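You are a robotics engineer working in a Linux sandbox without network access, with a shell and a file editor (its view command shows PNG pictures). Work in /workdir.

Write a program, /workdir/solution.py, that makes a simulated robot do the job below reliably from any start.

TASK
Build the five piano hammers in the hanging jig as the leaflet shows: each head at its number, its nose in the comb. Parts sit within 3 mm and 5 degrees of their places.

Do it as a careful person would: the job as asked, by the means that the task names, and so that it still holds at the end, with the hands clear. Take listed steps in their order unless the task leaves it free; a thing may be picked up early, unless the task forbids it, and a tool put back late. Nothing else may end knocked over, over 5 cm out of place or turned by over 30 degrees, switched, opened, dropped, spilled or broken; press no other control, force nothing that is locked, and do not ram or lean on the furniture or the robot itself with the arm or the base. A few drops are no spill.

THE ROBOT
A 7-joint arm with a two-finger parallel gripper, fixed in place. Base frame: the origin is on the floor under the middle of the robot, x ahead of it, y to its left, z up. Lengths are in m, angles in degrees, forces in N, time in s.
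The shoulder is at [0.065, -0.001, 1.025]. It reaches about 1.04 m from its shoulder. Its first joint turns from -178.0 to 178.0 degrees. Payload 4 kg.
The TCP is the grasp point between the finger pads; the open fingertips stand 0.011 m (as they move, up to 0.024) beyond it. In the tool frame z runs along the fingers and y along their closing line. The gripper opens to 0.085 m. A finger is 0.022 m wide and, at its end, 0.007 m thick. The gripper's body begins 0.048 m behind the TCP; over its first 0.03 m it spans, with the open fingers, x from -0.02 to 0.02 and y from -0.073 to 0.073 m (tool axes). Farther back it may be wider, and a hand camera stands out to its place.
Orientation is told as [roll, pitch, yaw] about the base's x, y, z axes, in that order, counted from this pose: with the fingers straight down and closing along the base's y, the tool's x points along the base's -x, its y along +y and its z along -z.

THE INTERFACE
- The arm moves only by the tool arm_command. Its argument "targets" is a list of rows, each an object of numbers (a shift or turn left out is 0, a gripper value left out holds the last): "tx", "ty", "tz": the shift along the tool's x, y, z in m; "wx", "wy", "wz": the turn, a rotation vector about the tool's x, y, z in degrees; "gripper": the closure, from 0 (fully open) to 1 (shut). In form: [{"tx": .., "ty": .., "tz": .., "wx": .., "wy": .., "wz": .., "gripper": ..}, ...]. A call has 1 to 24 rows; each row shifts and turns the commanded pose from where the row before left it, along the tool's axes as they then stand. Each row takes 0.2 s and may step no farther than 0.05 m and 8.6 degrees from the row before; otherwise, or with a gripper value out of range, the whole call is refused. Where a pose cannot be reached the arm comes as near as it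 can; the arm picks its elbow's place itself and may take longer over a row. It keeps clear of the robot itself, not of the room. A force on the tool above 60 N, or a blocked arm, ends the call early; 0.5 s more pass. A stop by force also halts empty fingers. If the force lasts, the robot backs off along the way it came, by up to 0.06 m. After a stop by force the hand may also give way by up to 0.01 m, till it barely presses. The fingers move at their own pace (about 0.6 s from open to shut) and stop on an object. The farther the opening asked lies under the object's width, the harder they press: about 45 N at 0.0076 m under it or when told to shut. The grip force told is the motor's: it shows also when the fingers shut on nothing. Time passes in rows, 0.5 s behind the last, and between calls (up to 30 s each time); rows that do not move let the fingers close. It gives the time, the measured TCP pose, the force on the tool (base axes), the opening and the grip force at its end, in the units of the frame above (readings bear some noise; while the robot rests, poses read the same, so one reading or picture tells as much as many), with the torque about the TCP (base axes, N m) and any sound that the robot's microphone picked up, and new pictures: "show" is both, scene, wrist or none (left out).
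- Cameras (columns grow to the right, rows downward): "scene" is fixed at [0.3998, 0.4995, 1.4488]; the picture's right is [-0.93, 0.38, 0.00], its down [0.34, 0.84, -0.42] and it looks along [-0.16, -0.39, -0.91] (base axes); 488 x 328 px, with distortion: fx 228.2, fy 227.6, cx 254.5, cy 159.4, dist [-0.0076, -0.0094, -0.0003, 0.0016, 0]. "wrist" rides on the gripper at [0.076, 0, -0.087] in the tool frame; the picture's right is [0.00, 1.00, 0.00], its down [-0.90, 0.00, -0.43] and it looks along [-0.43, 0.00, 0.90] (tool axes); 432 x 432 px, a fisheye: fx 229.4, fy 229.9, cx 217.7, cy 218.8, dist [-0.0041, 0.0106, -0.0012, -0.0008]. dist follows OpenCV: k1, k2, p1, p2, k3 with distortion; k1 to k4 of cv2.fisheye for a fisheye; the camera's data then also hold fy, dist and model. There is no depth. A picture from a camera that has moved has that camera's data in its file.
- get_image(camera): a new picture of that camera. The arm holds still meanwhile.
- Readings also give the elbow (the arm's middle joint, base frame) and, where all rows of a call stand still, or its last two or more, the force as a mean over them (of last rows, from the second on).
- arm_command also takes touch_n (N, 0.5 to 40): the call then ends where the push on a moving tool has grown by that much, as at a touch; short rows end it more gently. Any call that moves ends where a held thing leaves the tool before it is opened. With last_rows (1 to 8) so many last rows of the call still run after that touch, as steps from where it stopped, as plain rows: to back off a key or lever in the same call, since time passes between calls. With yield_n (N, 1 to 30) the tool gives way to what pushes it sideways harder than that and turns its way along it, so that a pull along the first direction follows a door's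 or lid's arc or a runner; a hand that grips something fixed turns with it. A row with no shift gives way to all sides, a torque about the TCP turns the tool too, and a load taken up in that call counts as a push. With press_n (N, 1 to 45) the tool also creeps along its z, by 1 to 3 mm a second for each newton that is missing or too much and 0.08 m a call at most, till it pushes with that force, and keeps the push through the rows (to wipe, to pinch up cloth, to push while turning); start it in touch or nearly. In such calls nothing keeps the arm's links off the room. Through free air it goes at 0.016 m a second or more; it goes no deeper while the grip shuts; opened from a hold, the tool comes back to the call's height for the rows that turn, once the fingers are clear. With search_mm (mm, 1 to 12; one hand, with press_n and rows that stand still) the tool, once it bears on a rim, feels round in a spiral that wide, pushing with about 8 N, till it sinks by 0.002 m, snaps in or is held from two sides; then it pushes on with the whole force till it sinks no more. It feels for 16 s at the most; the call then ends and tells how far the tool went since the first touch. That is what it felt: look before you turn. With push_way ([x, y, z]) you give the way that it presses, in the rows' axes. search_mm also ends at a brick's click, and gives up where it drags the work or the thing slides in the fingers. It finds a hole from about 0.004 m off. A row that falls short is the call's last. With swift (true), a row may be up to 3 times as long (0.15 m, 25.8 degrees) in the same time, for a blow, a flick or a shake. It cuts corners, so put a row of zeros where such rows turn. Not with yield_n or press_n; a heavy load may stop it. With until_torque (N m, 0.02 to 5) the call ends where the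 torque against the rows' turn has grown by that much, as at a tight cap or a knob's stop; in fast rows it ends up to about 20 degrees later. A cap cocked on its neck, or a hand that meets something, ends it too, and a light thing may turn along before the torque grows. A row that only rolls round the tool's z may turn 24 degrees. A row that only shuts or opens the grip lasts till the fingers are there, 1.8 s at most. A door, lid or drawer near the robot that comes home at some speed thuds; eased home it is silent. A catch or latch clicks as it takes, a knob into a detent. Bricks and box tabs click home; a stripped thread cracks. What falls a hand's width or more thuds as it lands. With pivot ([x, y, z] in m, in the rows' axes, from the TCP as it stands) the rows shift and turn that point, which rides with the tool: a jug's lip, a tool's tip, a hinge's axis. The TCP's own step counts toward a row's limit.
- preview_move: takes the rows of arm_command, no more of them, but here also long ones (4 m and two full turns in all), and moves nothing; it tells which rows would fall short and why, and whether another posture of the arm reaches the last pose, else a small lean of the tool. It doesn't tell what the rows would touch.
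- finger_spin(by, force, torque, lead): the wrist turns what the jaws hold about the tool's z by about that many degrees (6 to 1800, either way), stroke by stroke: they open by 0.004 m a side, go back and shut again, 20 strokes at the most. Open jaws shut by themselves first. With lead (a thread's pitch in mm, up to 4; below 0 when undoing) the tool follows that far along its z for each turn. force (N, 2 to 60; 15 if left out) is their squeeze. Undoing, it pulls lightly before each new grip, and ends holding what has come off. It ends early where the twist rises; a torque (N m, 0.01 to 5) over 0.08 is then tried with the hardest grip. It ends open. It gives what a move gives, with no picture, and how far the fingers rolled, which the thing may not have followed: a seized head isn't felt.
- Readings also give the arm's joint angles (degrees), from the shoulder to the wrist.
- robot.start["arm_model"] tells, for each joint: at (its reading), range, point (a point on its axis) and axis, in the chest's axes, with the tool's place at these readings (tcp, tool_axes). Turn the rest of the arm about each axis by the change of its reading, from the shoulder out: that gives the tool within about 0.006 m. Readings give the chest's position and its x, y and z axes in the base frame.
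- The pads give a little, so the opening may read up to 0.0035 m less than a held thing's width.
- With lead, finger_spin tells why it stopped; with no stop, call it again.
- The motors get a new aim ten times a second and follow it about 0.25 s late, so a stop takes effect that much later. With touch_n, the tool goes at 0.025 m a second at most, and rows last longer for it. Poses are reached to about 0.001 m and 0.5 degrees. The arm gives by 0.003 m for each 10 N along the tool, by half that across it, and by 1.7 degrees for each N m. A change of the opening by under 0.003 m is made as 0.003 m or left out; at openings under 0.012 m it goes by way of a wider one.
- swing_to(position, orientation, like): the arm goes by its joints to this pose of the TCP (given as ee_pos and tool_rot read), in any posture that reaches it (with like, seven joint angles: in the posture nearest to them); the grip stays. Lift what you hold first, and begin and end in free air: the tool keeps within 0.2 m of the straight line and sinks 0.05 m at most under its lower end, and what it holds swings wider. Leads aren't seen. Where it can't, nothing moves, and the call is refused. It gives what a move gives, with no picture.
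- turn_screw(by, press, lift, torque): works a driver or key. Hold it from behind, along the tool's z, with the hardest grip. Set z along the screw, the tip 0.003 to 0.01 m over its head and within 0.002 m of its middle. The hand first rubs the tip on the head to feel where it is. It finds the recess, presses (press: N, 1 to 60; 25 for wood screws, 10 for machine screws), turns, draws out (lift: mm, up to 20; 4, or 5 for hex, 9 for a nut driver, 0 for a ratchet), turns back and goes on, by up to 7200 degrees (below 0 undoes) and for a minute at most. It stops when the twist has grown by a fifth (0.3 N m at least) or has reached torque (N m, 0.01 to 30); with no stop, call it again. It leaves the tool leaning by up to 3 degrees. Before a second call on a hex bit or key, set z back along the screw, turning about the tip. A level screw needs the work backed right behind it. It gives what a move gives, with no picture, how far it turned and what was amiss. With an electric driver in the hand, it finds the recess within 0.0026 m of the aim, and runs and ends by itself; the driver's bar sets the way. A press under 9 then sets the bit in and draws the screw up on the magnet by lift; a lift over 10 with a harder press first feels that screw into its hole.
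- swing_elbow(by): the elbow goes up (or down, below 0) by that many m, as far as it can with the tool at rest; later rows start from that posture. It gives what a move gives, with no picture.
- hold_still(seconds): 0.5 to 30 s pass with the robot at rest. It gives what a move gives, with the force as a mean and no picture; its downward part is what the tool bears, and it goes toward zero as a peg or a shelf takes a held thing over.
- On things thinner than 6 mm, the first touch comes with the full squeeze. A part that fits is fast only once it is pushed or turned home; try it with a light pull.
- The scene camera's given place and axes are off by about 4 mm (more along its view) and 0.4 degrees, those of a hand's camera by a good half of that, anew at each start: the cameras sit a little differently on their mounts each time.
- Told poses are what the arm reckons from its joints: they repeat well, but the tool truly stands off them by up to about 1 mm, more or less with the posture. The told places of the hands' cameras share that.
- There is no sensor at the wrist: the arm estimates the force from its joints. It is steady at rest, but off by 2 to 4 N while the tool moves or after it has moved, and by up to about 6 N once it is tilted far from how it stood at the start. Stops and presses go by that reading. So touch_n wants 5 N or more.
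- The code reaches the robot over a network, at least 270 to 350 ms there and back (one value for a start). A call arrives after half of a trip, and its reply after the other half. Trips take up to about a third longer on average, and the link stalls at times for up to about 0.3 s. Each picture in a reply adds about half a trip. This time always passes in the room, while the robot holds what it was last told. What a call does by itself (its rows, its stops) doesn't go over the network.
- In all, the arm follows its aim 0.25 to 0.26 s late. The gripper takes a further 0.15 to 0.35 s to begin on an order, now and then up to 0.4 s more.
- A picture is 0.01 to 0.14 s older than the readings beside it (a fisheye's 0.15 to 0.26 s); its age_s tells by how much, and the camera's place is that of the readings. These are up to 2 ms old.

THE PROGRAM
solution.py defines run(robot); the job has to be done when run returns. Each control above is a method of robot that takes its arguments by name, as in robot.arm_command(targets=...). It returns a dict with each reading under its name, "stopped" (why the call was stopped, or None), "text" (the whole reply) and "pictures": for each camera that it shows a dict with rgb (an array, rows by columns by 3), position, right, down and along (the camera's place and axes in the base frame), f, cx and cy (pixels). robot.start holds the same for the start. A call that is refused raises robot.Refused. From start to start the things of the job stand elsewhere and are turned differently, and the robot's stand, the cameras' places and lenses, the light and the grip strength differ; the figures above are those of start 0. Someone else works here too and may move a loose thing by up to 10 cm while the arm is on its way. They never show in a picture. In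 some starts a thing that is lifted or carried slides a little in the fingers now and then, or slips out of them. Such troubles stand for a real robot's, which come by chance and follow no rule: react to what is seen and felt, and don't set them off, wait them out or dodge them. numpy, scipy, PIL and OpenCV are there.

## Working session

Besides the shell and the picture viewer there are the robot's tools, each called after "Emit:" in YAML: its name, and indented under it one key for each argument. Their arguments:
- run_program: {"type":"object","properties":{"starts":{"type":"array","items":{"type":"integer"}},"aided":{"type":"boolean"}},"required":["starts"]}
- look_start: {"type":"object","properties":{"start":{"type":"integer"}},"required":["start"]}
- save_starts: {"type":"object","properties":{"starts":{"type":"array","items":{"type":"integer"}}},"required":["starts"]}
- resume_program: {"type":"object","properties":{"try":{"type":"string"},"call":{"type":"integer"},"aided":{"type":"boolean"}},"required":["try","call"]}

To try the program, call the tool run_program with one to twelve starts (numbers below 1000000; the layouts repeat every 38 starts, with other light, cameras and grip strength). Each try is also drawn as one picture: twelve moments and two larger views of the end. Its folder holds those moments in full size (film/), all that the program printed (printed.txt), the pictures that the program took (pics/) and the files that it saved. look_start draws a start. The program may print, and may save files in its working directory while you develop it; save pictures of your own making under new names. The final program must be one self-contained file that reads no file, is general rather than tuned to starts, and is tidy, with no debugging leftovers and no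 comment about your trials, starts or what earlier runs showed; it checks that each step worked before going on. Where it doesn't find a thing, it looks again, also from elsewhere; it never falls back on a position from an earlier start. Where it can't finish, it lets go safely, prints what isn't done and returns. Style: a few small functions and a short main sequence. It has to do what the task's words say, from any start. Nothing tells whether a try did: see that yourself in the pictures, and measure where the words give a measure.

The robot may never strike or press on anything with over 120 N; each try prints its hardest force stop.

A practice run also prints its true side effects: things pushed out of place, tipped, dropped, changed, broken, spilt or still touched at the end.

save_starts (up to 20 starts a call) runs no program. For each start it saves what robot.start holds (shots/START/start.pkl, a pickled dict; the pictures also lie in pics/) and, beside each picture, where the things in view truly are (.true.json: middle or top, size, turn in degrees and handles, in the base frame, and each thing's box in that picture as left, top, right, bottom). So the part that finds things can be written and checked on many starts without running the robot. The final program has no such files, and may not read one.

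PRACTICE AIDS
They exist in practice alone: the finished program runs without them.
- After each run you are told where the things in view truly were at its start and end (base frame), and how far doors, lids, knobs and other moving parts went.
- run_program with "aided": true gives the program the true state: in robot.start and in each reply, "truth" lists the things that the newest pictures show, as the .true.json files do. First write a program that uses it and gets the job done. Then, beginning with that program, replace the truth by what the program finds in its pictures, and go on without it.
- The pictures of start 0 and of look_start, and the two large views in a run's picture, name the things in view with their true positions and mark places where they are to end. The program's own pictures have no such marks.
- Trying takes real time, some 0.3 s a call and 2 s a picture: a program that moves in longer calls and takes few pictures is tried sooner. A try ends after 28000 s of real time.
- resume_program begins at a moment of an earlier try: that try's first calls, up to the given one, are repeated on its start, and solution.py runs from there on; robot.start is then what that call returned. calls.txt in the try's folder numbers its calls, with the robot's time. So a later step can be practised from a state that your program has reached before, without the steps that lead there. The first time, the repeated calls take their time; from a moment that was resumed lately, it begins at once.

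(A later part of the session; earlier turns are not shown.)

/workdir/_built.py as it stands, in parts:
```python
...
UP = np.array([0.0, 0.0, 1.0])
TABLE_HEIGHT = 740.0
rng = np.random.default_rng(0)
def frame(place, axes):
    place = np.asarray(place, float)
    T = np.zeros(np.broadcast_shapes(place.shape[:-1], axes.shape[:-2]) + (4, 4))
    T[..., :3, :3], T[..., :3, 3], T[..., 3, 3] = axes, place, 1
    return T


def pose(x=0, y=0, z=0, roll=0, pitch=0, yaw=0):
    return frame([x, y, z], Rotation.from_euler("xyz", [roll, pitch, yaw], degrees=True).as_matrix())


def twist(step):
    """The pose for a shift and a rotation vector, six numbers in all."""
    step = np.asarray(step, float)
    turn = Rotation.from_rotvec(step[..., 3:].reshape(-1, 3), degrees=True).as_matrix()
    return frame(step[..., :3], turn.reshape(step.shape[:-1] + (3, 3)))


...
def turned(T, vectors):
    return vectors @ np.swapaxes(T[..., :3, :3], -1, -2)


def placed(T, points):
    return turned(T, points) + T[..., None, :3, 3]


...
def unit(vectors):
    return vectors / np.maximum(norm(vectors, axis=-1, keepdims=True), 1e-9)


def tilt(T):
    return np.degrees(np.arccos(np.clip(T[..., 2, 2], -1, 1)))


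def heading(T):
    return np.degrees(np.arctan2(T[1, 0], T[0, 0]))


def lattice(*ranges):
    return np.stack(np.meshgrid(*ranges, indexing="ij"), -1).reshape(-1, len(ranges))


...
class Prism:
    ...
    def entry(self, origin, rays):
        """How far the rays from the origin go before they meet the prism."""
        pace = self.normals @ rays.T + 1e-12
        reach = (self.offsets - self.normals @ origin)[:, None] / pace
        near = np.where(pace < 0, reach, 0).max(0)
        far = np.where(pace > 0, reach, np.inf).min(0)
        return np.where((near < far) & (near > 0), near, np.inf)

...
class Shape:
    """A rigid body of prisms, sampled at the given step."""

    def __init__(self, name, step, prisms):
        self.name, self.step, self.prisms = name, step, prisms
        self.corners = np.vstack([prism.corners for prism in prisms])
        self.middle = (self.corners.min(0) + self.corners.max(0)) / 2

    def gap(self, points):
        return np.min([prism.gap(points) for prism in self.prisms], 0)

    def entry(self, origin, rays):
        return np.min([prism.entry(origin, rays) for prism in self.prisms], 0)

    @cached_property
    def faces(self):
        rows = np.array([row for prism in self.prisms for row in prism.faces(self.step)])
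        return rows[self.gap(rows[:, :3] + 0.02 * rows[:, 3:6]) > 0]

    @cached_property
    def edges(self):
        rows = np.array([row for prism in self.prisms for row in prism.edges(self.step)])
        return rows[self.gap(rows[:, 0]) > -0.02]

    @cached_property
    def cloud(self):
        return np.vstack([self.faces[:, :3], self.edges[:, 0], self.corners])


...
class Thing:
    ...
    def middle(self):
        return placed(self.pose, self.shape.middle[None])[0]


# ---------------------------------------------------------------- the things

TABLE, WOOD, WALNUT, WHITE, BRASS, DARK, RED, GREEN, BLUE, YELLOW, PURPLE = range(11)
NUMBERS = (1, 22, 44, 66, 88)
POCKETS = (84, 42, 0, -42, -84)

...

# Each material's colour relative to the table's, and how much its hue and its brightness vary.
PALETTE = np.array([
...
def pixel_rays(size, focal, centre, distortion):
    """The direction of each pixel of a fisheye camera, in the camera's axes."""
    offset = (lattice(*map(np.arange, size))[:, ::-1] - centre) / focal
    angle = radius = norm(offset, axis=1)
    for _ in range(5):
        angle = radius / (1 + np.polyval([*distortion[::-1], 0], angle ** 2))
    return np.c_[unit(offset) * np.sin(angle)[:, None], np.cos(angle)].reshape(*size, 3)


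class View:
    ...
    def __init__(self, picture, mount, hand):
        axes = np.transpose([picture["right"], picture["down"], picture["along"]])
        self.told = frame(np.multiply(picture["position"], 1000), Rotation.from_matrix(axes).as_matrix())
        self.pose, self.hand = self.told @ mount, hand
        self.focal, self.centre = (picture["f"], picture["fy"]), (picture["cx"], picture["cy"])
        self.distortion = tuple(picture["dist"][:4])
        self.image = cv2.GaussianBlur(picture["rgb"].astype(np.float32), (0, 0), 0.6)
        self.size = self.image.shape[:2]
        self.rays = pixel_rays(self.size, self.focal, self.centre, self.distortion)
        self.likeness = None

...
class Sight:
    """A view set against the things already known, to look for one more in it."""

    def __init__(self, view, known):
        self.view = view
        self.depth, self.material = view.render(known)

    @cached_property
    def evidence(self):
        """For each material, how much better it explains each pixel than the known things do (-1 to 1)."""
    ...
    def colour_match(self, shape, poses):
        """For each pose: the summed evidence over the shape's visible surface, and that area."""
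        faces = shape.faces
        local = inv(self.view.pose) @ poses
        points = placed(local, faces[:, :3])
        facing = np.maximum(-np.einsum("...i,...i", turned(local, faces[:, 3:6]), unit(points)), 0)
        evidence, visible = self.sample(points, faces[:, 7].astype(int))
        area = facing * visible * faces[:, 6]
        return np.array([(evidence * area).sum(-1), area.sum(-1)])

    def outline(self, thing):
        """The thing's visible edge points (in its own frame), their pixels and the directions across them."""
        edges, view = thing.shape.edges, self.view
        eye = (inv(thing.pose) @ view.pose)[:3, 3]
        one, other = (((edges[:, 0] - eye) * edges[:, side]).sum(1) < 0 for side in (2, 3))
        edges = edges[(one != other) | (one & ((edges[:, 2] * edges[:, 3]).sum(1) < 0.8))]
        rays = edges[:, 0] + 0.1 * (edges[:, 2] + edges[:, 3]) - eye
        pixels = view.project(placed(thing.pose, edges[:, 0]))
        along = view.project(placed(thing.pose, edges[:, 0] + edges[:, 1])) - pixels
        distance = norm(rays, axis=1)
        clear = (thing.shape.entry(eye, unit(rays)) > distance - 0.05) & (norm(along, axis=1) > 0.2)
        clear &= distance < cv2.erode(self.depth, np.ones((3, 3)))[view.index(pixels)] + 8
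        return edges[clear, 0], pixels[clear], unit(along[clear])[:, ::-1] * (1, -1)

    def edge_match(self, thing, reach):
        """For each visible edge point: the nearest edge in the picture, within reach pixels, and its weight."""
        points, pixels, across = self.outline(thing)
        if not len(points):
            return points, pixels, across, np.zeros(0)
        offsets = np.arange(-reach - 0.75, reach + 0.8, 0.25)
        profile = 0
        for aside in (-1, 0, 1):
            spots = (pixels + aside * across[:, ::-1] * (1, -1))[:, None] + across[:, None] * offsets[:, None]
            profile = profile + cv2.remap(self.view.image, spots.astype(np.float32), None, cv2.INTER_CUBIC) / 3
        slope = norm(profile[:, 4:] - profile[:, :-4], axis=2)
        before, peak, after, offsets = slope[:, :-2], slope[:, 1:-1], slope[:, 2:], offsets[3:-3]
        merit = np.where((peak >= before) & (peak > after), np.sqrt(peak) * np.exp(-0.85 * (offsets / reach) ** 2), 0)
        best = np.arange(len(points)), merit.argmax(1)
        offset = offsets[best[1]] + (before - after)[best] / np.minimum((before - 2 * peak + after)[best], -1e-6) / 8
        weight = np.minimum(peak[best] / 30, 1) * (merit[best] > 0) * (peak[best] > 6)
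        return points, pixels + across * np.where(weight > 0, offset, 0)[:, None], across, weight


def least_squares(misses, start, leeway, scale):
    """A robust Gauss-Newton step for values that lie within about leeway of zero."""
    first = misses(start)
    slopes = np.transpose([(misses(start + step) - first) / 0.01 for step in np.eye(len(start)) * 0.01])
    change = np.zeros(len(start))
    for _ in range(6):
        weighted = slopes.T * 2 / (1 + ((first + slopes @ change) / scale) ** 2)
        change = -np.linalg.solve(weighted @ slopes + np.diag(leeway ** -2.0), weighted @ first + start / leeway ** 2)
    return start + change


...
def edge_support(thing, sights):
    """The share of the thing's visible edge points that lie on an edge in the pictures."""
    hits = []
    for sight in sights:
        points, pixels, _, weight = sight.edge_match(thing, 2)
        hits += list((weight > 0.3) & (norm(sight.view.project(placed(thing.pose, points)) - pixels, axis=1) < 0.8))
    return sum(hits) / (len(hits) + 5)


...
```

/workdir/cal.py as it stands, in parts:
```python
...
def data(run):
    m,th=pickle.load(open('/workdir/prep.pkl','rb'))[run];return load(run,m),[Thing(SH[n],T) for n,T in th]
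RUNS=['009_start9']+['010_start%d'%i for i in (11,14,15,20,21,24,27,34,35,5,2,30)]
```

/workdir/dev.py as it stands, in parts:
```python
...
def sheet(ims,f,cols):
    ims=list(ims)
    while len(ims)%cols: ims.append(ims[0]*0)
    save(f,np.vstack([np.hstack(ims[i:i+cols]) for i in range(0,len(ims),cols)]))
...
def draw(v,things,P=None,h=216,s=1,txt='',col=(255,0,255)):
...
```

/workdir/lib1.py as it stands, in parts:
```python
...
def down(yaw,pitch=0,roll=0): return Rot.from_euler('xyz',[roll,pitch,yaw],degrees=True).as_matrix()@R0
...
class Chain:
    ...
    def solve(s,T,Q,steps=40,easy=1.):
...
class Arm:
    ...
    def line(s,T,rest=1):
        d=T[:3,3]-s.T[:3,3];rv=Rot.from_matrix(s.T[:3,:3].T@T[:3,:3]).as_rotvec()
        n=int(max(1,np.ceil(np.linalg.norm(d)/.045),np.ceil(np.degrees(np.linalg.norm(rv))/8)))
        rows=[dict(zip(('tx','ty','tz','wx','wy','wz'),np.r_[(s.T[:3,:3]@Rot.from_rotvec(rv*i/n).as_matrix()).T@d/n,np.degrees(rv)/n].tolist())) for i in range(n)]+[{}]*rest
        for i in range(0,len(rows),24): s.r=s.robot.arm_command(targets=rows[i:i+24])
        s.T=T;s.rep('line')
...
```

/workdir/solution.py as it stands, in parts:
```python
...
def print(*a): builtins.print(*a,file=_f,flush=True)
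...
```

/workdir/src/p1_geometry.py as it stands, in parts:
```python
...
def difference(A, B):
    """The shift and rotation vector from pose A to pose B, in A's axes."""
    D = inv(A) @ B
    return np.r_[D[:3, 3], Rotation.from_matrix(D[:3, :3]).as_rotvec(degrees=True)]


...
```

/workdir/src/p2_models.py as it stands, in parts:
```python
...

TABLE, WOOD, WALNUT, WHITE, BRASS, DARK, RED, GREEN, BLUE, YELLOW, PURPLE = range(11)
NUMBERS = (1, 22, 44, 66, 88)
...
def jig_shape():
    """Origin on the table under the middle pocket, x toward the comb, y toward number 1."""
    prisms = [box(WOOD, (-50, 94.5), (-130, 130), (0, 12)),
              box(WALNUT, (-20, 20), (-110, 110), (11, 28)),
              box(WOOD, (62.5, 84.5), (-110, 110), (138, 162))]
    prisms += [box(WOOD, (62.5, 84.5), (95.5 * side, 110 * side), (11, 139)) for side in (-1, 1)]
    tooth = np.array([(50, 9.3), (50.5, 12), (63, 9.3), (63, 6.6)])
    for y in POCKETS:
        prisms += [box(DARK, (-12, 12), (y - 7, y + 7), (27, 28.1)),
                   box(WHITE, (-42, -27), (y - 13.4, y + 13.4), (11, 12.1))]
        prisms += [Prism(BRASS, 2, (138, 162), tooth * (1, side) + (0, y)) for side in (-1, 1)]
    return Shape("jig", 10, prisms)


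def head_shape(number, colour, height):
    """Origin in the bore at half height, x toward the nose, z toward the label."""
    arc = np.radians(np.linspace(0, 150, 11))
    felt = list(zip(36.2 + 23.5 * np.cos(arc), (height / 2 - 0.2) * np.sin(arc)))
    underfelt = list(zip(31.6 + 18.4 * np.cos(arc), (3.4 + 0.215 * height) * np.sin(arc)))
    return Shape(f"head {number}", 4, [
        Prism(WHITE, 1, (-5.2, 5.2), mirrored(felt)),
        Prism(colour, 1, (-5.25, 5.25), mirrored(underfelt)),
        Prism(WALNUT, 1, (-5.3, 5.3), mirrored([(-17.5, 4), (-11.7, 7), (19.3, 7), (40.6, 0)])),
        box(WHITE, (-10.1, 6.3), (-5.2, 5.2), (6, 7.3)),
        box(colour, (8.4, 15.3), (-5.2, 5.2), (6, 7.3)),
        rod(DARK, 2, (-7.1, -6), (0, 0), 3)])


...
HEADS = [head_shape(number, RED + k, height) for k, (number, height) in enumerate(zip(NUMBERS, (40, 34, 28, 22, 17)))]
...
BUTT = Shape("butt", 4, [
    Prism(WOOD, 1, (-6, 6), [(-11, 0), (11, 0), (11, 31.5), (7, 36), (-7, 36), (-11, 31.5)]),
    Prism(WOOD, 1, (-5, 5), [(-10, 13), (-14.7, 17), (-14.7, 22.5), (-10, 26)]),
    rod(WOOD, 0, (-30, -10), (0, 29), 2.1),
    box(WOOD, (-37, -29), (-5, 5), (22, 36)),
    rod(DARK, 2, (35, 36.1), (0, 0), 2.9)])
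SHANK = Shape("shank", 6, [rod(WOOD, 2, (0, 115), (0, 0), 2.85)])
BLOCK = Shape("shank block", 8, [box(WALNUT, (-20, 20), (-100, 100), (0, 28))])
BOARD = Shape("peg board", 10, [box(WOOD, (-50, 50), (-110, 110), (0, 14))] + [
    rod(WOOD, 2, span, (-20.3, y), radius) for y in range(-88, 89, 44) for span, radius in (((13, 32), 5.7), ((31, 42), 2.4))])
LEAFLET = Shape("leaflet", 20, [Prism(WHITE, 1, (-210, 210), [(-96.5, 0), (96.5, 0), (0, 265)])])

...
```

```bash
cd /workdir/src && cat > p3_vision.py <<'E'
# ---------------------------------------------------------------- seeing

# Each material's colour relative to the table's, and how much its hue and its brightness vary.
PALETTE = np.array([
    (1.00, 1.00, 1.00, 0.03, 0.28), (1.42, 1.17, 0.83, 0.08, 0.35), (0.90, 0.64, 0.48, 0.08, 0.35),
    (1.45, 1.36, 1.22, 0.045, 0.30), (0.85, 0.57, 0.18, 0.20, 0.45), (0.36, 0.31, 0.25, 0.15, 0.45),
    (1.30, 0.36, 0.37, 0.13, 0.35), (0.43, 0.82, 0.50, 0.13, 0.40), (0.40, 0.50, 0.90, 0.14, 0.40),
    (1.55, 1.12, 0.35, 0.16, 0.40), (0.92, 0.50, 1.00, 0.13, 0.40)], np.float32)
ODD_COLOUR = -4.0
# How far a fit may shift and turn a thing, along and about its own axes.
FLAT = np.array([5, 5, 0.01, 0.01, 0.01, 5])
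FREE = np.array([5.0, 5, 5, 5, 5, 5])


@lru_cache
def pixel_rays(size, focal, centre, distortion):
    """The direction of each pixel of a fisheye camera, in the camera's axes."""
    offset = (lattice(*map(np.arange, size))[:, ::-1] - centre) / focal
    angle = radius = norm(offset, axis=1)
    for _ in range(5):
        angle = radius / (1 + np.polyval([*distortion[::-1], 0], angle ** 2))
    return np.c_[unit(offset) * np.sin(angle)[:, None], np.cos(angle)].reshape(*size, 3)


class View:
    """A wrist picture with the camera's pose and the hand as it stood."""

    def __init__(self, picture, mount, hand):
        axes = np.transpose([picture["right"], picture["down"], picture["along"]])
        self.told = frame(np.multiply(picture["position"], 1000), Rotation.from_matrix(axes).as_matrix())
        self.pose, self.hand = self.told @ mount, hand
        self.focal, self.centre = (picture["f"], picture["fy"]), (picture["cx"], picture["cy"])
        self.distortion = tuple(map(float, picture["dist"][:4]))
        self.image = cv2.GaussianBlur(picture["rgb"].astype(np.float32), (0, 0), 0.6)
        self.size = self.image.shape[:2]
        self.rays = pixel_rays(self.size, self.focal, self.centre, self.distortion)

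    def lens(self, points):
        """The pixels of points given in the camera's frame."""
        x, y, z = np.moveaxis(points, -1, 0)
        radius = np.sqrt(x * x + y * y) + 1e-6
        angle = np.arctan2(radius, z)
        square, (k1, k2, k3, k4) = np.minimum(angle * angle, 1.7), self.distortion
        scale = angle * (1 + square * (k1 + square * (k2 + square * (k3 + square * k4)))) / radius
        return np.stack([x * scale * self.focal[0] + self.centre[0], y * scale * self.focal[1] + self.centre[1]], -1)

    def project(self, points):
        return self.lens(placed(inv(self.pose), points))

    def index(self, pixels):
        whole = np.rint(pixels).astype(np.int32)
        return np.clip(whole[..., 1], 0, self.size[0] - 1), np.clip(whole[..., 0], 0, self.size[1] - 1)

    @cached_property
    def sink(self):
        """How steeply each pixel looks down."""
        return -self.rays @ self.pose[2, :3]

    @cached_property
    def colours(self):
        """How likely each pixel's colour is for each material, as a logarithm."""
        channels = np.moveaxis(self.image, -1, 0).copy()
        seen, burnt = np.log(channels + 8), channels > 247
        red, green, blue = seen
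        table = (abs(red - green + 0.03) < 0.08) & (abs(blue - green) < 0.1) & (channels[1] > 60) & (self.sink > 0.7)
        tone = np.median(self.image[table], 0) if table.sum() > 500 else np.float32([140, 140, 140])
        maps = []
        for *colour, hue, light in PALETTE:
            ratio = seen - np.log(tone * colour + 8)[:, None, None]
            shade = np.where(burnt.any(0), ratio.max(0), ratio.mean(0))
            miss = (((ratio - shade) * ~burnt) ** 2).sum(0)
            likeness = np.exp(-np.minimum(miss / hue ** 2 + (shade / light) ** 2, 40) / 2) * (0.1 / hue) ** 2
            maps.append(np.log(likeness + np.float32(np.exp(ODD_COLOUR))))
        return np.array(maps)


class Sight:
    """A view set against the things already known, to look for one more in it."""

    def __init__(self, view, known):
        self.view = view
        self.depth = (view.pose[2, 3] - TABLE_HEIGHT) / np.maximum(view.sink, 0.05)
        self.depth[view.rays[..., 2] < 0.53] = 0
        self.depth[:2] = self.depth[-2:] = self.depth[:, :2] = self.depth[:, -2:] = 0
        self.material = np.full(view.size, TABLE)
        for thing in [view.hand, *known]:
            self.paint(thing)

    def paint(self, thing):
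        """Enter a thing in the distance and the material expected at each pixel."""
        view = self.view
        camera = inv(thing.pose) @ view.pose
        for prism in thing.shape.prisms:
            if thing is view.hand and prism.corners[:, 2].max() < -80:
                continue
            rows, columns = view.index(view.lens(placed(inv(camera), prism.corners)))
            rim = 2 + max(np.ptp(rows), np.ptp(columns)) // 5
            window = tuple(slice(max(line.min() - rim, 0), line.max() + rim) for line in (rows, columns))
            depth = self.depth[window]
            reach = prism.entry(camera[:3, 3], turned(camera, view.rays[window].reshape(-1, 3))).reshape(depth.shape)
            self.material[window][reach < depth] = prism.material
            np.minimum(depth, reach, out=depth)

    def evidence(self, points, material):
        """How much better the material explains the pixels of points (in the camera's frame)
        than the known things do, from -1 to 1, and whether the points are in sight."""
        where, colours = self.view.index(self.view.lens(points)), self.view.colours
        gain = np.clip((colours[(material, *where)] - colours[(self.material[where], *where)]) / 3, -1, 1)
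        return gain, np.einsum("...i,...i", points, points) < (self.depth[where] + 4) ** 2

    def sees(self, points):
        return self.evidence(placed(inv(self.view.pose), points), TABLE)[1]

    def colour_match(self, faces, poses):
        """For each pose: the evidence summed over the visible faces, and their area."""
        local = (inv(self.view.pose) @ poses).astype(np.float32)
        points = placed(local, faces[:, :3])
        facing = -np.einsum("...i,...i", turned(local, faces[:, 3:6]), points) / norm(local[..., None, :3, 3], axis=-1)
        gain, visible = self.evidence(points, faces[:, 7].astype(int))
        area = np.maximum(facing, 0) * visible * faces[:, 6]
        return np.array([(gain * area).sum(-1), area.sum(-1)])

    def outline(self, thing):
        """The thing's visible edge points (in its own frame), their pixels and the directions across them."""
        edges, view = thing.shape.edges, self.view
        eye = (inv(thing.pose) @ view.pose)[:3, 3]
        one, other = (((edges[:, 0] - eye) * edges[:, side]).sum(1) < 0 for side in (2, 3))
        edges = edges[(one != other) | (one & ((edges[:, 2] * edges[:, 3]).sum(1) < 0.8))]
        rays = edges[:, 0] + 0.1 * (edges[:, 2] + edges[:, 3]) - eye
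        pixels = view.project(placed(thing.pose, edges[:, 0]))
        along = view.project(placed(thing.pose, edges[:, 0] + edges[:, 1])) - pixels
        distance = norm(rays, axis=1)
        clear = (thing.shape.entry(eye, unit(rays)) > distance - 0.05) & (norm(along, axis=1) > 0.2)
        for nearby in ((0, 0), (1, 1), (1, -1), (-1, 1), (-1, -1)):
            clear &= distance < self.depth[view.index(pixels + nearby)] + 8
        return edges[clear, 0], pixels[clear], unit(along[clear])[:, ::-1] * (1, -1)

    def edge_match(self, thing, reach):
        """For each visible edge point: the nearest edge in the picture, within reach pixels, and its weight."""
        points, pixels, across = self.outline(thing)
        if not len(points):
            return points, pixels, across, np.zeros(0)
        offsets = np.arange(-reach - 0.75, reach + 0.8, 0.25)
        profile = 0
        for aside in (-1, 0, 1):
            spots = (pixels + aside * across[:, ::-1] * (1, -1))[:, None] + across[:, None] * offsets[:, None]
            profile = profile + cv2.remap(self.view.image, spots.astype(np.float32), None, cv2.INTER_CUBIC) / 3
        slope = norm(profile[:, 4:] - profile[:, :-4], axis=2)
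        before, peak, after, offsets = slope[:, :-2], slope[:, 1:-1], slope[:, 2:], offsets[3:-3]
        merit = np.where((peak >= before) & (peak > after), np.sqrt(peak) * np.exp(-0.85 * (offsets / reach) ** 2), 0)
        best = np.arange(len(points)), merit.argmax(1)
        offset = offsets[best[1]] + (before - after)[best] / np.minimum((before - 2 * peak + after)[best], -1e-6) / 8
        weight = np.minimum(peak[best] / 30, 1) * (merit[best] > 0) * (peak[best] > 6)
        return points, pixels + across * np.where(weight > 0, offset, 0)[:, None], across, weight


def least_squares(misses, start, leeway, scale):
    """A robust Gauss-Newton step for values that lie within about leeway of zero."""
    first = misses(start)
    slopes = np.transpose([(misses(start + step) - first) / 0.01 for step in np.eye(len(start)) * 0.01])
    change = np.zeros(len(start))
    for _ in range(6):
        weighted = slopes.T * 2 / (1 + ((first + slopes @ change) / scale) ** 2)
        change = -np.linalg.solve(weighted @ slopes + np.diag(leeway ** -2.0), weighted @ first + start / leeway ** 2)
    return start + change


def fit_edges(thing, sights, leeway, reaches=(3, 2, 1.5, 1.5)):
    """The thing moved so that its edges lie on the pictures'. Six more leeways also correct the views' camera."""
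    leeway, values = np.array(leeway, float), np.zeros(len(leeway))
    cameras = [sight.view.pose for sight in sights]

    def misses(values):
        T, mount, out = thing.pose @ twist(values[:6]), twist(values[6:]) if len(values) > 6 else np.eye(4), []
        for sight, camera, (points, pixels, across, weight) in zip(sights, cameras, matches):
            sight.view.pose = camera @ mount
            out.append(((sight.view.project(placed(T, points)) - pixels) * across).sum(1) * weight)
        return np.concatenate(out)

    for reach in reaches:
        matches = [sight.edge_match(thing.at(thing.pose @ twist(values[:6])), reach) for sight in sights]
        values = least_squares(misses, values, leeway, 0.25 * reach)
        misses(values)
    return thing.at(thing.pose @ twist(values[:6]))


def edge_support(thing, sights):
    """The share of the thing's visible edge points that lie on an edge in the pictures."""
    hits = []
    for sight in sights:
        points, pixels, _, weight = sight.edge_match(thing, 2)
        hits += list((weight > 0.3) & (norm(sight.view.project(placed(thing.pose, points)) - pixels, axis=1) < 0.8))
    return sum(hits) / (len(hits) + 5)


def colour_support(thing, sights):
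    gain, area = sum(sight.colour_match(thing.shape.faces, thing.pose) for sight in sights)
    return gain / (area + 20)


def fit_colours(shape, poses, sights, spread, rounds=12, keep=8, brood=24):
    """Improve the best of the poses by ever smaller random steps, as judged by the pictures' colours."""
    faces = shape.faces[rng.permutation(len(shape.faces))[:450]]

    def merit(poses):
        gain, area = sum(sight.colour_match(faces, poses) for sight in sights)
        sunk = np.maximum(TABLE_HEIGHT - 1.5 - (poses[:, 2, :3] @ shape.corners.T).min(1) - poses[:, 2, 3], 0)
        return gain - 0.03 * sunk * area

    merits, there, back = merit(poses), pose(*shape.middle), pose(*-shape.middle)
    for done in np.linspace(0, 1, rounds):
        best = np.argsort(-merits)[:max(2, round(keep * (1 - done)))]
        steps = rng.normal(size=(len(best), brood, 6)) * spread * 0.15 ** done * rng.random((len(best), brood, 1))
        steps[:, 0] = 0
        young = poses[best, None] @ there @ twist(steps) @ back
        merits = merit(young.reshape(-1, 4, 4)).reshape(len(best), brood)
        poses, merits = young[np.arange(len(best)), merits.argmax(1)], merits.max(1)
    return Thing(shape, poses[merits.argmax()])


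def fit_loose(shape, poses, sights):
    """The best fit from the given first guesses, or None if the pictures don't bear it out."""
    if shape not in PARTS:
        size = np.ptp(shape.corners) / 12
        thing = fit_edges(fit_colours(shape, poses, sights, (size, size, 0, 0, 0, 12)), sights, FLAT, (5, 4, 3, 2, 2))
    else:
        thing = fit_edges(fit_colours(shape, poses, sights, (5, 5, 5, 20, 15, 15)), sights, FREE)
        if shape is BUTT and tilt(thing.pose) < 10 and abs(thing.pose[2, 3] - TABLE_HEIGHT) < 4:
            upright = pose(*thing.pose[:2, 3], TABLE_HEIGHT, yaw=heading(thing.pose))
            thing = fit_edges(thing.at(upright), sights, FLAT)
    colour, edges = colour_support(thing, sights), edge_support(thing, sights)
    note("   fit", shape.name, thing.middle.round(), "tilt %.0f colour %.2f edges %.2f views %d" % (tilt(thing.pose), colour, edges, len(sights)))  #DEV
    return thing if colour > shape.least_colour and edges > shape.least_edges else None


def find(shape, sights, floor, heights, count=1):
    """Up to count things of the shape above the given points of the table."""
    spots = np.vstack([floor + height * UP for height in heights])
    own = shape.faces[shape.faces[:, 7] == shape.mark, :3]
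    found, tried = [], np.zeros(len(spots), bool)
    votes = None
    for _ in range(count + 7):
        if votes is None:
            gain, visible = np.swapaxes([sight.evidence(placed(inv(sight.view.pose), spots), shape.mark) for sight in sights], 0, 1)
            votes = (gain * visible).sum(0) / (visible.sum(0) + 1)
        best = np.where(tried, -1, votes).argmax()
        if len(found) == count or votes[best] < 0.15:
            break
        tried |= norm(spots[:, :2] - spots[best, :2], axis=1) < max(20, np.ptp(own) / 4)
        near = sorted((sight for sight, sees in zip(sights, visible[:, best]) if sees),
                      key=lambda sight: norm(sight.view.pose[:3, 3] - spots[best]))[:4]
        thing = fit_loose(shape, guesses(shape, spots[best], own), near)
        if thing:
            found.append(thing)
            votes = None
            for sight in sights:
                sight.paint(thing)
    return found


def guesses(shape, spot, own, count=900):
    """Poses that put one of the shape's own points at the spot: upright on the table, and for a part any way up."""
    turns = rng.normal(size=(count, 3)) * 12
    turns[:, 0] += rng.choice([0, 0, 90, -90, 180], count)
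    turns[:, 1] += rng.choice([0, 90], count) * (shape is SHANK)
    turns[:, 2] = rng.uniform(-180, 180, count)
    standing = np.arange(count) < (count / 3 if shape is BUTT else 0 if shape in PARTS else count)
    turns[standing, :2] = 0
    axes = Rotation.from_euler("xyz", turns, degrees=True).as_matrix()
    places = spot - (axes @ own[rng.integers(len(own), size=count), :, None])[..., 0]
    places[standing, 2] = TABLE_HEIGHT
    return frame(places, axes)


E
python - <<'E'
s=open('p1_geometry.py').read()
s=s.replace('''    """A rigid body of prisms, sampled at the given step."""

    def __init__(self, name, step, prisms):
        self.name, self.step, self.prisms = name, step, prisms
''','''    """A rigid body of prisms, sampled at the given step and looked for by the material that marks it."""

    def __init__(self, name, step, prisms, mark=None, least_colour=0.25, least_edges=0.45):
        self.name, self.step, self.prisms = name, step, prisms
        self.mark, self.least_colour, self.least_edges = mark, least_colour, least_edges
''')
s=s.replace("return rows[self.gap(rows[:, :3] + 0.02 * rows[:, 3:6]) > 0]","return rows[self.gap(rows[:, :3] + 0.02 * rows[:, 3:6]) > 0].astype(np.float32)")
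s=s.replace('''        return placed(self.pose, self.shape.middle[None])[0]
''','''        return placed(self.pose, self.shape.middle[None])[0]

    def at(self, T):
        return Thing(self.shape, T)

    def gap(self, points):
        return self.shape.gap(placed(inv(self.pose), points))
''')
s=s.replace('''        return np.vstack([self.faces[:, :3], self.edges[:, 0], self.corners])''','''        """Points all over the surface, a few mm apart."""
        points = np.vstack([self.corners, self.edges[:, 0], self.faces[:, :3]])
        return points[np.unique(np.rint(points / 3), axis=0, return_index=True)[1]]''')
open('p1_geometry.py','w').write(s)
s=open('p2_models.py').read()
s=s.replace('Shape("jig", 10, prisms)','Shape("jig", 10, prisms, WALNUT)').replace("(0, 0), 3)])","(0, 0), 3)], colour)").replace("(0, 0), 2.9)])","(0, 0), 2.9)], WOOD)").replace("2.85)])","2.85)], WOOD)").replace("(0, 28))])","(0, 28))], WALNUT)").replace("2.4))])","2.4))], WOOD)").replace("(0, 265)])])","(0, 265)])], WHITE, 0.2, 0)\nPARTS = [BUTT, SHANK, *HEADS]")
open('p2_models.py','w').write(s)
E
cat > p0_dev.py <<'E'
E
cd /workdir && rm src/p0_dev.py && sed -i "s|^_src=.*|_src=''.join(open(f).read() for f in sorted(glob.glob('/workdir/src/p*.py')))+'\\\\nLOG=[]\\\\ndef note(*a): LOG.append(\" \".join(map(str,a)))\\\\n'|" dev.py && sed -i "s|^open('/workdir/_built.py','w').write(_src)|if not os.path.exists('/workdir/_built.py') or open('/workdir/_built.py').read()!=_src: open('/workdir/_built.py','w').write(_src)|" dev.py && cat > t_find.py <<'E'
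from cal import *
from multiprocessing import Pool
def one(run):
    LOG.clear();V,Th=data(run);V=[v for v in V if v.tag=='survey'];j=Th[0];t0=time.time()
    S=[Sight(v,[j]) for v in V];floor=placed(j.pose,lattice(np.arange(-260,400,5),np.arange(-420,420,5),[0]))
    out=[];ts=[time.time()-t0]
    for shape,h,n in [(LEAFLET,[60],1),(BLOCK,[28],1),(BOARD,[14],1),(SHANK,[80],5)]+[(s,[12,25,45],1) for s in HEADS]+[(BUTT,[10,24],5)]:
        t0=time.time();F=find(shape,S,floor,h,n);ts.append(time.time()-t0)
        for f in F:
            e=min(norm(t.middle-f.middle) for t in Th if t.shape is shape) if any(t.shape is shape for t in Th) else -1
            if e>(3 if shape is not LEAFLET else 12) or e<0: out.append('%s err %.1f'%(shape.name,e))
        if len(F)<n: out.append('%s missing %d'%(shape.name,n-len(F)))
    open('v/%s.txt'%run,'w').write('\n'.join(LOG)+'\n')
    print(run,out,np.round(ts,1),flush=True)
if __name__=='__main__': Pool(2).map(one,sys.argv[1:] or RUNS,1)
E
export OMP_NUM_THREADS=1 OPENBLAS_NUM_THREADS=1; time python t_find.py; cat v/010_start35.txt
```

```text
010_start11 ['shank err 553.2', 'shank err 136.6', 'shank missing 3', 'head 22 missing 1', 'head 66 err 158.9', 'butt missing 1'] [1.1 2.6 1.1 2.5 6.  1.2 8.1 1.4 2.4 1.1 9.8]
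009_start9 ['leaflet err 69.3', 'shank err 250.3', 'shank err 353.9', 'shank err 323.7', 'shank err 647.7', 'shank missing 1', 'head 22 missing 1', 'head 66 err 148.4', 'butt missing 1'] [1.1 2.5 1.1 3.8 5.4 1.5 7.5 1.4 6.2 1.2 8.7]
010_start14 ['shank err 365.5', 'shank err 560.3', 'shank err 475.7', 'shank missing 1', 'head 22 err 10.4', 'head 66 err 111.2', 'butt missing 1'] [0.9 2.1 1.1 2.1 4.6 0.8 0.8 0.7 2.  1.2 9.2]
010_start15 ['shank err 484.5', 'shank err 472.0', 'shank err 343.5', 'shank missing 1', 'head 66 err 168.8', 'butt err 3.4', 'butt err 160.5', 'butt missing 1'] [0.6 2.1 0.7 3.2 6.3 1.1 1.4 1.2 4.9 1.1 8.9]
010_start21 ['shank err 507.2', 'shank err 587.7', 'shank err 265.9', 'shank missing 2', 'head 66 err 201.6', 'butt err 10.1'] [0.9 2.  1.2 2.3 5.5 1.3 1.2 1.2 5.9 0.7 3. ]
010_start20 ['shank err 358.2', 'shank err 228.7', 'shank err 252.6', 'shank err 214.2', 'shank err 277.2', 'head 22 missing 1', 'head 66 err 197.8', 'butt missing 2'] [0.6 2.  1.2 3.2 4.6 0.9 7.3 1.3 4.8 1.2 8.2]
010_start27 ['shank err 233.6', 'shank err 432.7', 'shank err 371.1', 'shank err 311.1', 'shank missing 1', 'head 22 missing 1', 'head 66 err 144.7', 'butt err 6.8'] [0.6 1.8 0.7 1.5 5.6 1.4 6.6 1.4 1.7 1.1 3.6]
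010_start24 ['shank err 430.1', 'shank err 205.3', 'shank err 3.8', 'shank err 546.4', 'shank missing 1', 'head 22 missing 1', 'head 44 missing 1', 'head 66 err 164.1', 'butt err 3.0', 'butt err 3.2', 'butt err 3.0'] [0.5 1.4 0.8 2.4 5.8 1.  6.1 0.2 5.4 1.1 5.3]
010_start35 ['leaflet err 13.4', 'shank err 208.6', 'shank missing 3', 'head 66 missing 1', 'butt err 9.5', 'butt err 286.6', 'butt missing 1'] [0.8 2.2 1.8 1.  6.5 1.4 1.3 1.  6.4 1.  9.5]
010_start34 ['leaflet err 35.4', 'shank err 415.8', 'shank err 538.2', 'shank err 211.0', 'shank err 21.9', 'shank err 596.8', 'head 22 missing 1', 'head 66 err 148.1', 'butt missing 1'] [0.6 1.9 2.  6.6 4.9 1.3 7.  1.1 0.8 0.7 9.7]
010_start5 ['shank err 442.6', 'shank err 3.2', 'shank err 438.9', 'shank err 431.4', 'shank err 234.9', 'head 66 err 143.8', 'butt missing 1'] [0.8 2.7 1.1 1.5 4.1 1.4 1.3 1.1 4.6 1.  9. ]
010_start2 ['leaflet err 20.6', 'shank err 455.1', 'shank err 534.7', 'shank err 250.6', 'shank err 522.4', 'shank err 526.2', 'head 22 missing 1', 'head 66 err 159.3', 'butt err 301.5', 'butt missing 1'] [ 0.8  2.1  1.   4.3  3.6  1.3  7.1  1.1  3.2  1.1 10.1]
010_start30 ['shank err 376.0', 'shank err 354.4', 'shank missing 3', 'head 22 missing 1', 'head 66 missing 1', 'butt err 8.0', 'butt missing 1'] [0.7 2.  2.1 2.4 5.7 1.2 6.3 0.8 4.9 0.7 9.6]
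   fit leaflet [740.  33. 872.] tilt 0 colour 0.74 edges 0.36 views 4
   fit shank block [681.  94. 754.] tilt 0 colour 0.22 edges 0.47 views 4
   fit shank block [455. 269. 754.] tilt 0 colour 0.96 edges 0.84 views 4
   fit peg board [ 452. -193.  761.] tilt 0 colour 0.86 edges 0.64 views 4
   fit shank [648. -71. 818.] tilt 119 colour 0.72 edges 0.34 views 4
   fit shank [675.  60. 822.] tilt 150 colour 0.66 edges 0.42 views 4
   fit shank [649. -92. 831.] tilt 100 colour 0.86 edges 0.35 views 4
   fit shank [646. -85. 823.] tilt 113 colour 0.81 edges 0.39 views 4
   fit shank [684. 153. 796.] tilt 126 colour 0.38 edges 0.49 views 4
   fit shank [638.  28. 818.] tilt 102 colour 0.55 edges 0.41 views 4
   fit shank [649. -92. 831.] tilt 100 colour 0.85 edges 0.34 views 4
   fit shank [684. 164. 815.] tilt 139 colour 0.06 edges 0.59 views 4
   fit shank [532. 295. 804.] tilt 179 colour 0.27 edges 0.73 views 4
   fit shank [499. 436. 802.] tilt 91 colour 0.99 edges 0.43 views 4
   fit shank [657. 347. 787.] tilt 128 colour 0.65 edges 0.36 views 4
   fit shank [836. 317. 850.] tilt 113 colour 0.90 edges 0.04 views 2
   fit head 1 [517. -72. 755.] tilt 97 colour 0.76 edges 0.80 views 4
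   fit head 22 [ 321. -176.  755.] tilt 90 colour 0.73 edges 0.85 views 4
   fit head 44 [ 535. -222.  779.] tilt 2 colour 0.61 edges 0.79 views 4
   fit head 66 [ 525. -332.  752.] tilt 125 colour 0.15 edges 0.66 views 4
   fit head 66 [ 363. -323.  749.] tilt 147 colour 0.20 edges 0.47 views 4
   fit head 66 [ 512. -331.  749.] tilt 74 colour 0.11 edges 0.58 views 4
   fit head 66 [ 477. -332.  751.] tilt 120 colour 0.13 edges 0.57 views 4
   fit head 66 [ 415. -333.  745.] tilt 103 colour 0.11 edges 0.53 views 4
   fit head 66 [ 444. -332.  751.] tilt 56 colour 0.14 edges 0.59 views 4
   fit head 66 [ 357. -316.  744.] tilt 125 colour 0.17 edges 0.50 views 4
   fit head 66 [ 376. -328.  751.] tilt 88 colour 0.20 edges 0.49 views 4
   fit head 88 [ 452. -194.  779.] tilt 4 colour 0.66 edges 0.92 views 4
   fit butt [647.  20. 779.] tilt 153 colour 0.76 edges 0.43 views 4
   fit butt [650.  26. 782.] tilt 163 colour 0.78 edges 0.45 views 4
   fit butt [378. 142. 758.] tilt 0 colour 0.88 edges 0.88 views 4
   fit butt [290. 383. 765.] tilt 143 colour 0.72 edges 0.46 views 4
   fit butt [512. 367. 758.] tilt 0 colour 0.90 edges 0.83 views 4
   fit butt [654.  47. 779.] tilt 162 colour 0.75 edges 0.48 views 4
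   fit butt [405. 466. 746.] tilt 93 colour 0.85 edges 0.31 views 4
   fit butt [416. 462. 749.] tilt 109 colour 0.88 edges 0.32 views 4
   fit butt [421. 461. 752.] tilt 110 colour 0.90 edges 0.32 views 4
   fit butt [418. 462. 749.] tilt 108 colour 0.89 edges 0.32 views 4
   fit butt [430. 460. 750.] tilt 107 colour 0.87 edges 0.29 views 4
   fit butt [434. 467. 744.] tilt 96 colour 0.86 edges 0.24 views 4
real	3m47.688s
user	6m38.709s
sys	0m5.037s
```

```bash
cd /workdir/src && python - <<'E'
s=open('p3_vision.py').read()
a=s.index('def fit_loose')
s=s[:a]+'''def borne_out(thing, sights):
    """Whether the pictures show the thing where it is said to be."""
    colour, edges = colour_support(thing, sights), edge_support(thing, sights)
    note("   fit", thing.shape.name, thing.middle.round(), "tilt %.0f colour %.2f edges %.2f views %d" % (tilt(thing.pose), colour, edges, len(sights)))  #DEV
    return colour > thing.shape.least_colour and edges > thing.shape.least_edges


def fit_loose(shape, poses, sights):
    """The best fit from the given first guesses, upright on the table or else any way up; None if there is none."""
    upright = (tilt(poses) < 0.1) & (abs(poses[:, 2, 3] - TABLE_HEIGHT) < 0.1)
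    fits = []
    if upright.any():
        size = max(5, np.ptp(shape.corners) / 12)
        thing = fit_colours(shape, poses[upright], sights, (size, size, 0, 0, 0, 15))
        fits.append(fit_edges(thing, sights, FLAT, (3, 2, 1.5) if shape in PARTS else (6, 4, 3, 2, 2)))
    if shape in PARTS and not (fits and edge_support(fits[0], sights) > 0.75):
        fits.append(fit_edges(fit_colours(shape, poses, sights, (5, 5, 5, 20, 15, 15)), sights, FREE))
    best = max(fits, key=lambda thing: edge_support(thing, sights) + 0.07 * (tilt(thing.pose) < 0.1))
    return best if borne_out(best, sights) else None


def find(shape, sights, spots, weights=1, count=1):
    """Up to count things of the shape, tried at the spots where most views show its colours."""
    found, tried, votes = [], np.zeros(len(spots), bool), None
    for _ in range(count + 9):
        if votes is None:
            gain, visible = np.swapaxes([sight.votes(spots, shape.marks) for sight in sights], 0, 1)
            votes = weights * (gain * visible).sum(0) / (visible.sum(0) + 1)
        best = np.where(tried, -1, votes).argmax()
        if votes[best] < 0.1:
            break
        tried |= norm(spots[:, :2] - spots[best, :2], axis=1) < max(22, np.ptp(shape.corners) / 5)
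        near = sorted((sight for sight, sees in zip(sights, visible[:, best]) if sees or shape not in PARTS),
                      key=lambda sight: norm(sight.view.pose[:3, 3] - spots[best]))
        thing = fit_loose(shape, guesses(shape, spots[best]), near[:4] if shape in PARTS else near)
        if thing:
            found.append(thing)
            votes = None
            for sight in sights:
                sight.paint(thing)
        if len(found) == count:
            break
    return found


def guesses(shape, spot, count=1200):
    """Poses that put some of the shape's first colour at the spot: upright on the table, and for a part any way up."""
    turns = rng.normal(size=(count, 3)) * 10
    turns[:, 0] += rng.choice([90, -90] if shape is SHANK else [0, 0, 0, 90, -90, 180], count)
    turns[:, 2] = rng.uniform(-180, 180, count)
    upright = np.arange(count) < (count / 3 if shape is BUTT else 0 if shape in PARTS else count)
    turns[upright, :2] = 0
    axes = Rotation.from_euler("xyz", turns, degrees=True).as_matrix()
    own = rng.choice(shape.faces[shape.faces[:, 7] == shape.marks[0], :3], count)
    places = spot + rng.normal(size=(count, 3)) * 3 - (axes @ own[..., None])[..., 0]
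    places[upright, 2] = TABLE_HEIGHT
    return frame(places, axes)


'''
s=s.replace('''    def sees(self, points):
        return self.evidence(placed(inv(self.view.pose), points), TABLE)[1]
''','''    def sees(self, points):
        return self.evidence(placed(inv(self.view.pose), points), TABLE)[1]

    def votes(self, spots, marks):
        """How well the picture shows the first material at the spots and the others close by; and which spots it sees."""
        colours = self.view.colours
        gains = np.clip((colours[list(marks)] - np.take_along_axis(colours, self.material[None], 0)) / 3, -1, 1)
        gains = [cv2.blur(gain, (3, 3)) for gain in gains]
        if len(marks) > 1:
            gains = [cv2.dilate(gain, np.ones((size, size))) for gain, size in zip(gains, (5, 21, 41))]
        return np.min(gains, 0)[self.view.index(self.view.project(spots))], self.sees(spots)
''')
s=s.replace("        return np.array(maps)\n","        return np.array(maps + [np.max(maps, 0)])\n")
s=s.replace("self.material[window][reach < depth] = prism.material","self.material[window][reach < depth] = ANY_COLOUR if thing.shape is LEAFLET else prism.material")
open('p3_vision.py','w').write(s)
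s=open('p1_geometry.py').read()
s=s.replace("mark=None, least_colour=0.25, least_edges=0.45","marks=(), least_colour=0.4, least_edges=0.55").replace("self.mark, self.least_colour, self.least_edges = mark,","self.marks, self.least_colour, self.least_edges = marks,").replace("by the material that marks it","by the materials that mark it")
open('p1_geometry.py','w').write(s)
s=open('p2_models.py').read()
s=s.replace("prisms, WALNUT)","prisms, [WALNUT], 0.3, 0.4)").replace("], colour)","], [colour, WHITE, WALNUT])").replace("2.9)], WOOD)","2.9)], [WOOD])").replace("2.85)], WOOD)","2.85)], [WOOD], -0.2)").replace("], WALNUT)","], [WALNUT])").replace("2.4))], WOOD)","2.4))], [WOOD], 0.4, 0.35)").replace("WHITE, 0.2, 0)","[WHITE], 0.3, 0)").replace("YELLOW, PURPLE = range(11)","YELLOW, PURPLE, ANY_COLOUR = range(12)")
open('p2_models.py','w').write(s)
s=open('../t_find.py').read()
a=s.index("    S=[");b=s.index("        for f in F")
s=s[:a]+'''    S=[Sight(v,[j]) for v in V];g=lattice(np.arange(-280,400,5),np.arange(-440,440,5),[0]);floor=placed(j.pose,g);w=np.where((g[:,0]>-230)&(g[:,0]<310)&(abs(g[:,1])<350),1,.4)
    out=[];ts=[time.time()-t0]
    for shape,h,n in [(LEAFLET,[60],1),(BLOCK,[28],1),(BOARD,[14],1),(SHANK,[80],5)]+[(s,[12,25,40],1) for s in HEADS]+[(BUTT,[10,24],5)]:
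        t0=time.time()
        if shape is SHANK:
            b=F0;F=[fit_edges(Thing(SHANK,b.pose@pose(0,y,6)),S,[1,1,.3,1,1,.01]) for y in range(-80,81,40)];F=[f for f in F if borne_out(f,S)]
            for f in F:
                for s in S: s.paint(f)
        else: F=find(shape,S,np.vstack([floor+z*UP for z in h]),np.tile(w,len(h)),n)
        if shape is BLOCK: F0=F[0]
        if shape is LEAFLET: LOG.append(str(difference(j.pose,F[0].pose)))
        ts.append(time.time()-t0)
'''+s[b:]
open('../t_find.py','w').write(s)
E
cd /workdir; export OMP_NUM_THREADS=1 OPENBLAS_NUM_THREADS=1; time python t_find.py; cat v/010_start35.txt
```

```text
010_start11 ['head 66 missing 1'] [ 1.   4.8  2.8  3.1  0.7  1.3  1.5  1.6 10.8  1.7  5.2]
009_start9 ['head 22 missing 1'] [ 1.   4.3  2.6  5.7  0.9  1.8 12.7  2.   7.8  1.5  4.3]
010_start14 [] [1.1 3.4 1.9 3.1 1.2 1.7 1.9 1.7 1.2 1.4 4.5]
010_start20 ['head 66 missing 1'] [1.1 3.4 2.2 2.1 0.5 1.2 1.  0.9 6.5 0.9 3.1]
010_start15 ['head 22 missing 1', 'head 44 missing 1'] [ 0.7  3.1  2.5  5.   1.1  3.2 11.3  2.8  7.2  1.4  4. ]
010_start21 ['head 66 missing 1'] [ 0.8  2.8  2.1  3.2  0.9  1.9  1.5  1.8 10.9  1.2  5.2]
010_start24 ['shank err 3.1', 'head 66 err 3.0', 'butt err 3.2'] [0.7 4.2 1.7 7.2 0.9 1.9 1.9 1.5 4.  1.5 5.2]
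010_start34 ['head 22 missing 1', 'head 66 err 12.7'] [1.1 4.8 2.7 2.9 1.  1.6 9.1 0.9 0.5 1.1 3.4]
010_start27 ['head 66 missing 1'] [1.  5.1 3.2 5.8 1.2 2.  4.  1.4 7.6 1.2 3.6]
010_start35 ['leaflet err 42.4'] [0.9 3.6 2.6 2.2 0.7 0.9 0.9 0.8 0.5 0.7 4. ]
010_start5 ['head 44 missing 1', 'head 66 missing 1'] [0.6 2.5 1.7 1.7 0.5 0.9 0.9 1.3 6.4 1.3 5.1]
010_start2 ['head 1 missing 1', 'head 22 missing 1', 'head 66 err 12.5'] [ 0.5  4.4  3.2  3.9  1.2  2.7 11.9  1.7  6.7  1.6  3.9]
010_start30 ['head 22 missing 1', 'head 44 err 6.7'] [ 1.   5.   3.1  6.   1.2  1.8 13.   0.9  2.7  1.1  3.7]
   fit leaflet [766.  49. 873.] tilt 0 colour 0.77 edges 0.25 views 9
[ 286.12  -20.3    -0.     -0.     -0.   -170.52]
   fit shank block [455. 269. 754.] tilt 0 colour 0.87 edges 0.89 views 9
   fit peg board [ 452. -193.  761.] tilt 0 colour 0.84 edges 0.48 views 9
   fit shank [380. 244. 804.] tilt 0 colour 0.42 edges 0.79 views 9
   fit shank [418. 256. 804.] tilt 0 colour 0.29 edges 0.86 views 9
   fit shank [455. 269. 804.] tilt 0 colour 0.28 edges 0.84 views 9
   fit shank [493. 282. 804.] tilt 0 colour 0.33 edges 0.77 views 9
   fit shank [531. 295. 804.] tilt 0 colour 0.43 edges 0.76 views 9
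   fit head 1 [517. -72. 755.] tilt 97 colour 0.76 edges 0.80 views 4
   fit head 22 [ 321. -176.  755.] tilt 91 colour 0.75 edges 0.88 views 4
   fit head 44 [ 535. -222.  779.] tilt 2 colour 0.61 edges 0.79 views 4
   fit head 66 [ 410. -179.  779.] tilt 3 colour 0.45 edges 0.84 views 2
   fit head 88 [ 452. -194.  779.] tilt 3 colour 0.66 edges 0.92 views 4
   fit butt [647.  30. 758.] tilt 0 colour 0.71 edges 0.40 views 4
   fit butt [378. 143. 758.] tilt 0 colour 0.89 edges 0.85 views 4
   fit butt [512. 367. 758.] tilt 0 colour 0.90 edges 0.83 views 4
   fit butt [606. 328. 758.] tilt 0 colour 0.94 edges 0.81 views 4
   fit butt [667. 358. 758.] tilt 0 colour 0.90 edges 0.78 views 4
   fit butt [ 654. -135.  766.] tilt 94 colour 0.77 edges 0.41 views 4
   fit butt [292. 377. 758.] tilt 0 colour 0.80 edges 0.77 views 4
real	3m33.328s
user	6m33.853s
sys	0m5.159s
```

```bash
cd /workdir; export OMP_NUM_THREADS=1 OPENBLAS_NUM_THREADS=1; python - <<'E'
from cal import *
for run,k in [('010_start11',3),('009_start9',1),('010_start20',3),('010_start15',1),('010_start15',2),('010_start34',1),('010_start5',2),('010_start2',0),('010_start30',1)]:
    V,Th=data(run);V=[v for v in V if v.tag=='survey'];S=[Sight(v,Th[:3]) for v in V]
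    t=[x for x in Th if x.shape is HEADS[k]][0]
    own=placed(t.pose,t.shape.faces[t.shape.faces[:,7]==RED+k,:3]);gain,vis=np.swapaxes([s.votes(own,t.shape.marks) for s in S],0,1);vo=(gain*vis).sum(0)/(vis.sum(0)+1)
    N=sorted([s for s in S if s.sees(t.middle[None])[0]],key=lambda s:norm(s.view.pose[:3,3]-t.middle))[:4]
    t=fit_edges(t,N,FREE)
    print(run,k,'votes %.2f'%vo.max(),'col %.2f edge %.2f'%(colour_support(t,N),edge_support(t,N)),t.middle.round(),[l[7:] for l in open('v/%s.txt'%run).read().split('\n') if t.shape.name+' ' in l and norm(np.fromstring(l[l.index('[')+1:l.index(']')],sep=' ')-t.middle)<45])
V,Th=data('010_start35');j=Th[0];l=Thing(LEAFLET,j.pose@pose(286,-20,0,yaw=9.5))
ims=[]
for i in (0,1,5):
    ims.append(draw(V[i],[l],None,216,1));ims[-1]=np.maximum(ims[-1],0)
for i in (0,1,5):
    s=Sight(V[i],[j]);g=np.clip((V[i].colours[WHITE]-np.take_along_axis(V[i].colours,s.material[None],0)[0])/3,-1,1);ims.append(np.dstack([(g*127+128).astype(np.uint8)[::-1,::-1]]*3))
sheet(ims,'a.png',3)
E
```

```text
010_start11 3 votes -0.03 col 0.47 edge 0.88 [ 434. -112.  779.] []
009_start9 1 votes 0.07 col 0.45 edge 0.82 [625. -35. 755.] []
010_start20 3 votes 0.12 col 0.51 edge 0.83 [-121. -406.  780.] []
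010_start15 1 votes 0.84 col 0.38 edge 0.88 [ 381. -327.  753.] ['head 22 [ 381. -327.  753.] tilt 90 colour 0.38 edges 0.87 views 4']
010_start15 2 votes 0.42 col 0.41 edge 0.83 [ 609. -338.  778.] ['head 44 [ 609. -338.  778.] tilt 5 colour 0.40 edges 0.84 views 4', 'head 44 [ 606. -349.  767.] tilt 164 colour 0.09 edges 0.40 views 1', 'head 44 [ 618. -348.  756.] tilt 6 colour 0.18 edges 0.53 views 4']
010_start34 1 votes 0.32 col 0.38 edge 0.82 [ -59. -208.  754.] ['head 22 [ -59. -208.  754.] tilt 12 colour 0.37 edges 0.83 views 4']
010_start5 2 votes 0.37 col 0.39 edge 0.83 [ 489. -218.  778.] ['head 44 [ 489. -218.  778.] tilt 3 colour 0.39 edges 0.83 views 4', 'head 44 [ 489. -218.  778.] tilt 3 colour 0.39 edges 0.83 views 4']
010_start2 0 votes 0.24 col 0.38 edge 0.78 [465. -39. 779.] ['head 1 [465. -39. 779.] tilt 2 colour 0.39 edges 0.79 views 4', 'head 1 [465. -39. 779.] tilt 3 colour 0.27 edges 0.79 views 3']
010_start30 1 votes 0.14 col 0.84 edge 0.84 [260. -37. 758.] []
```

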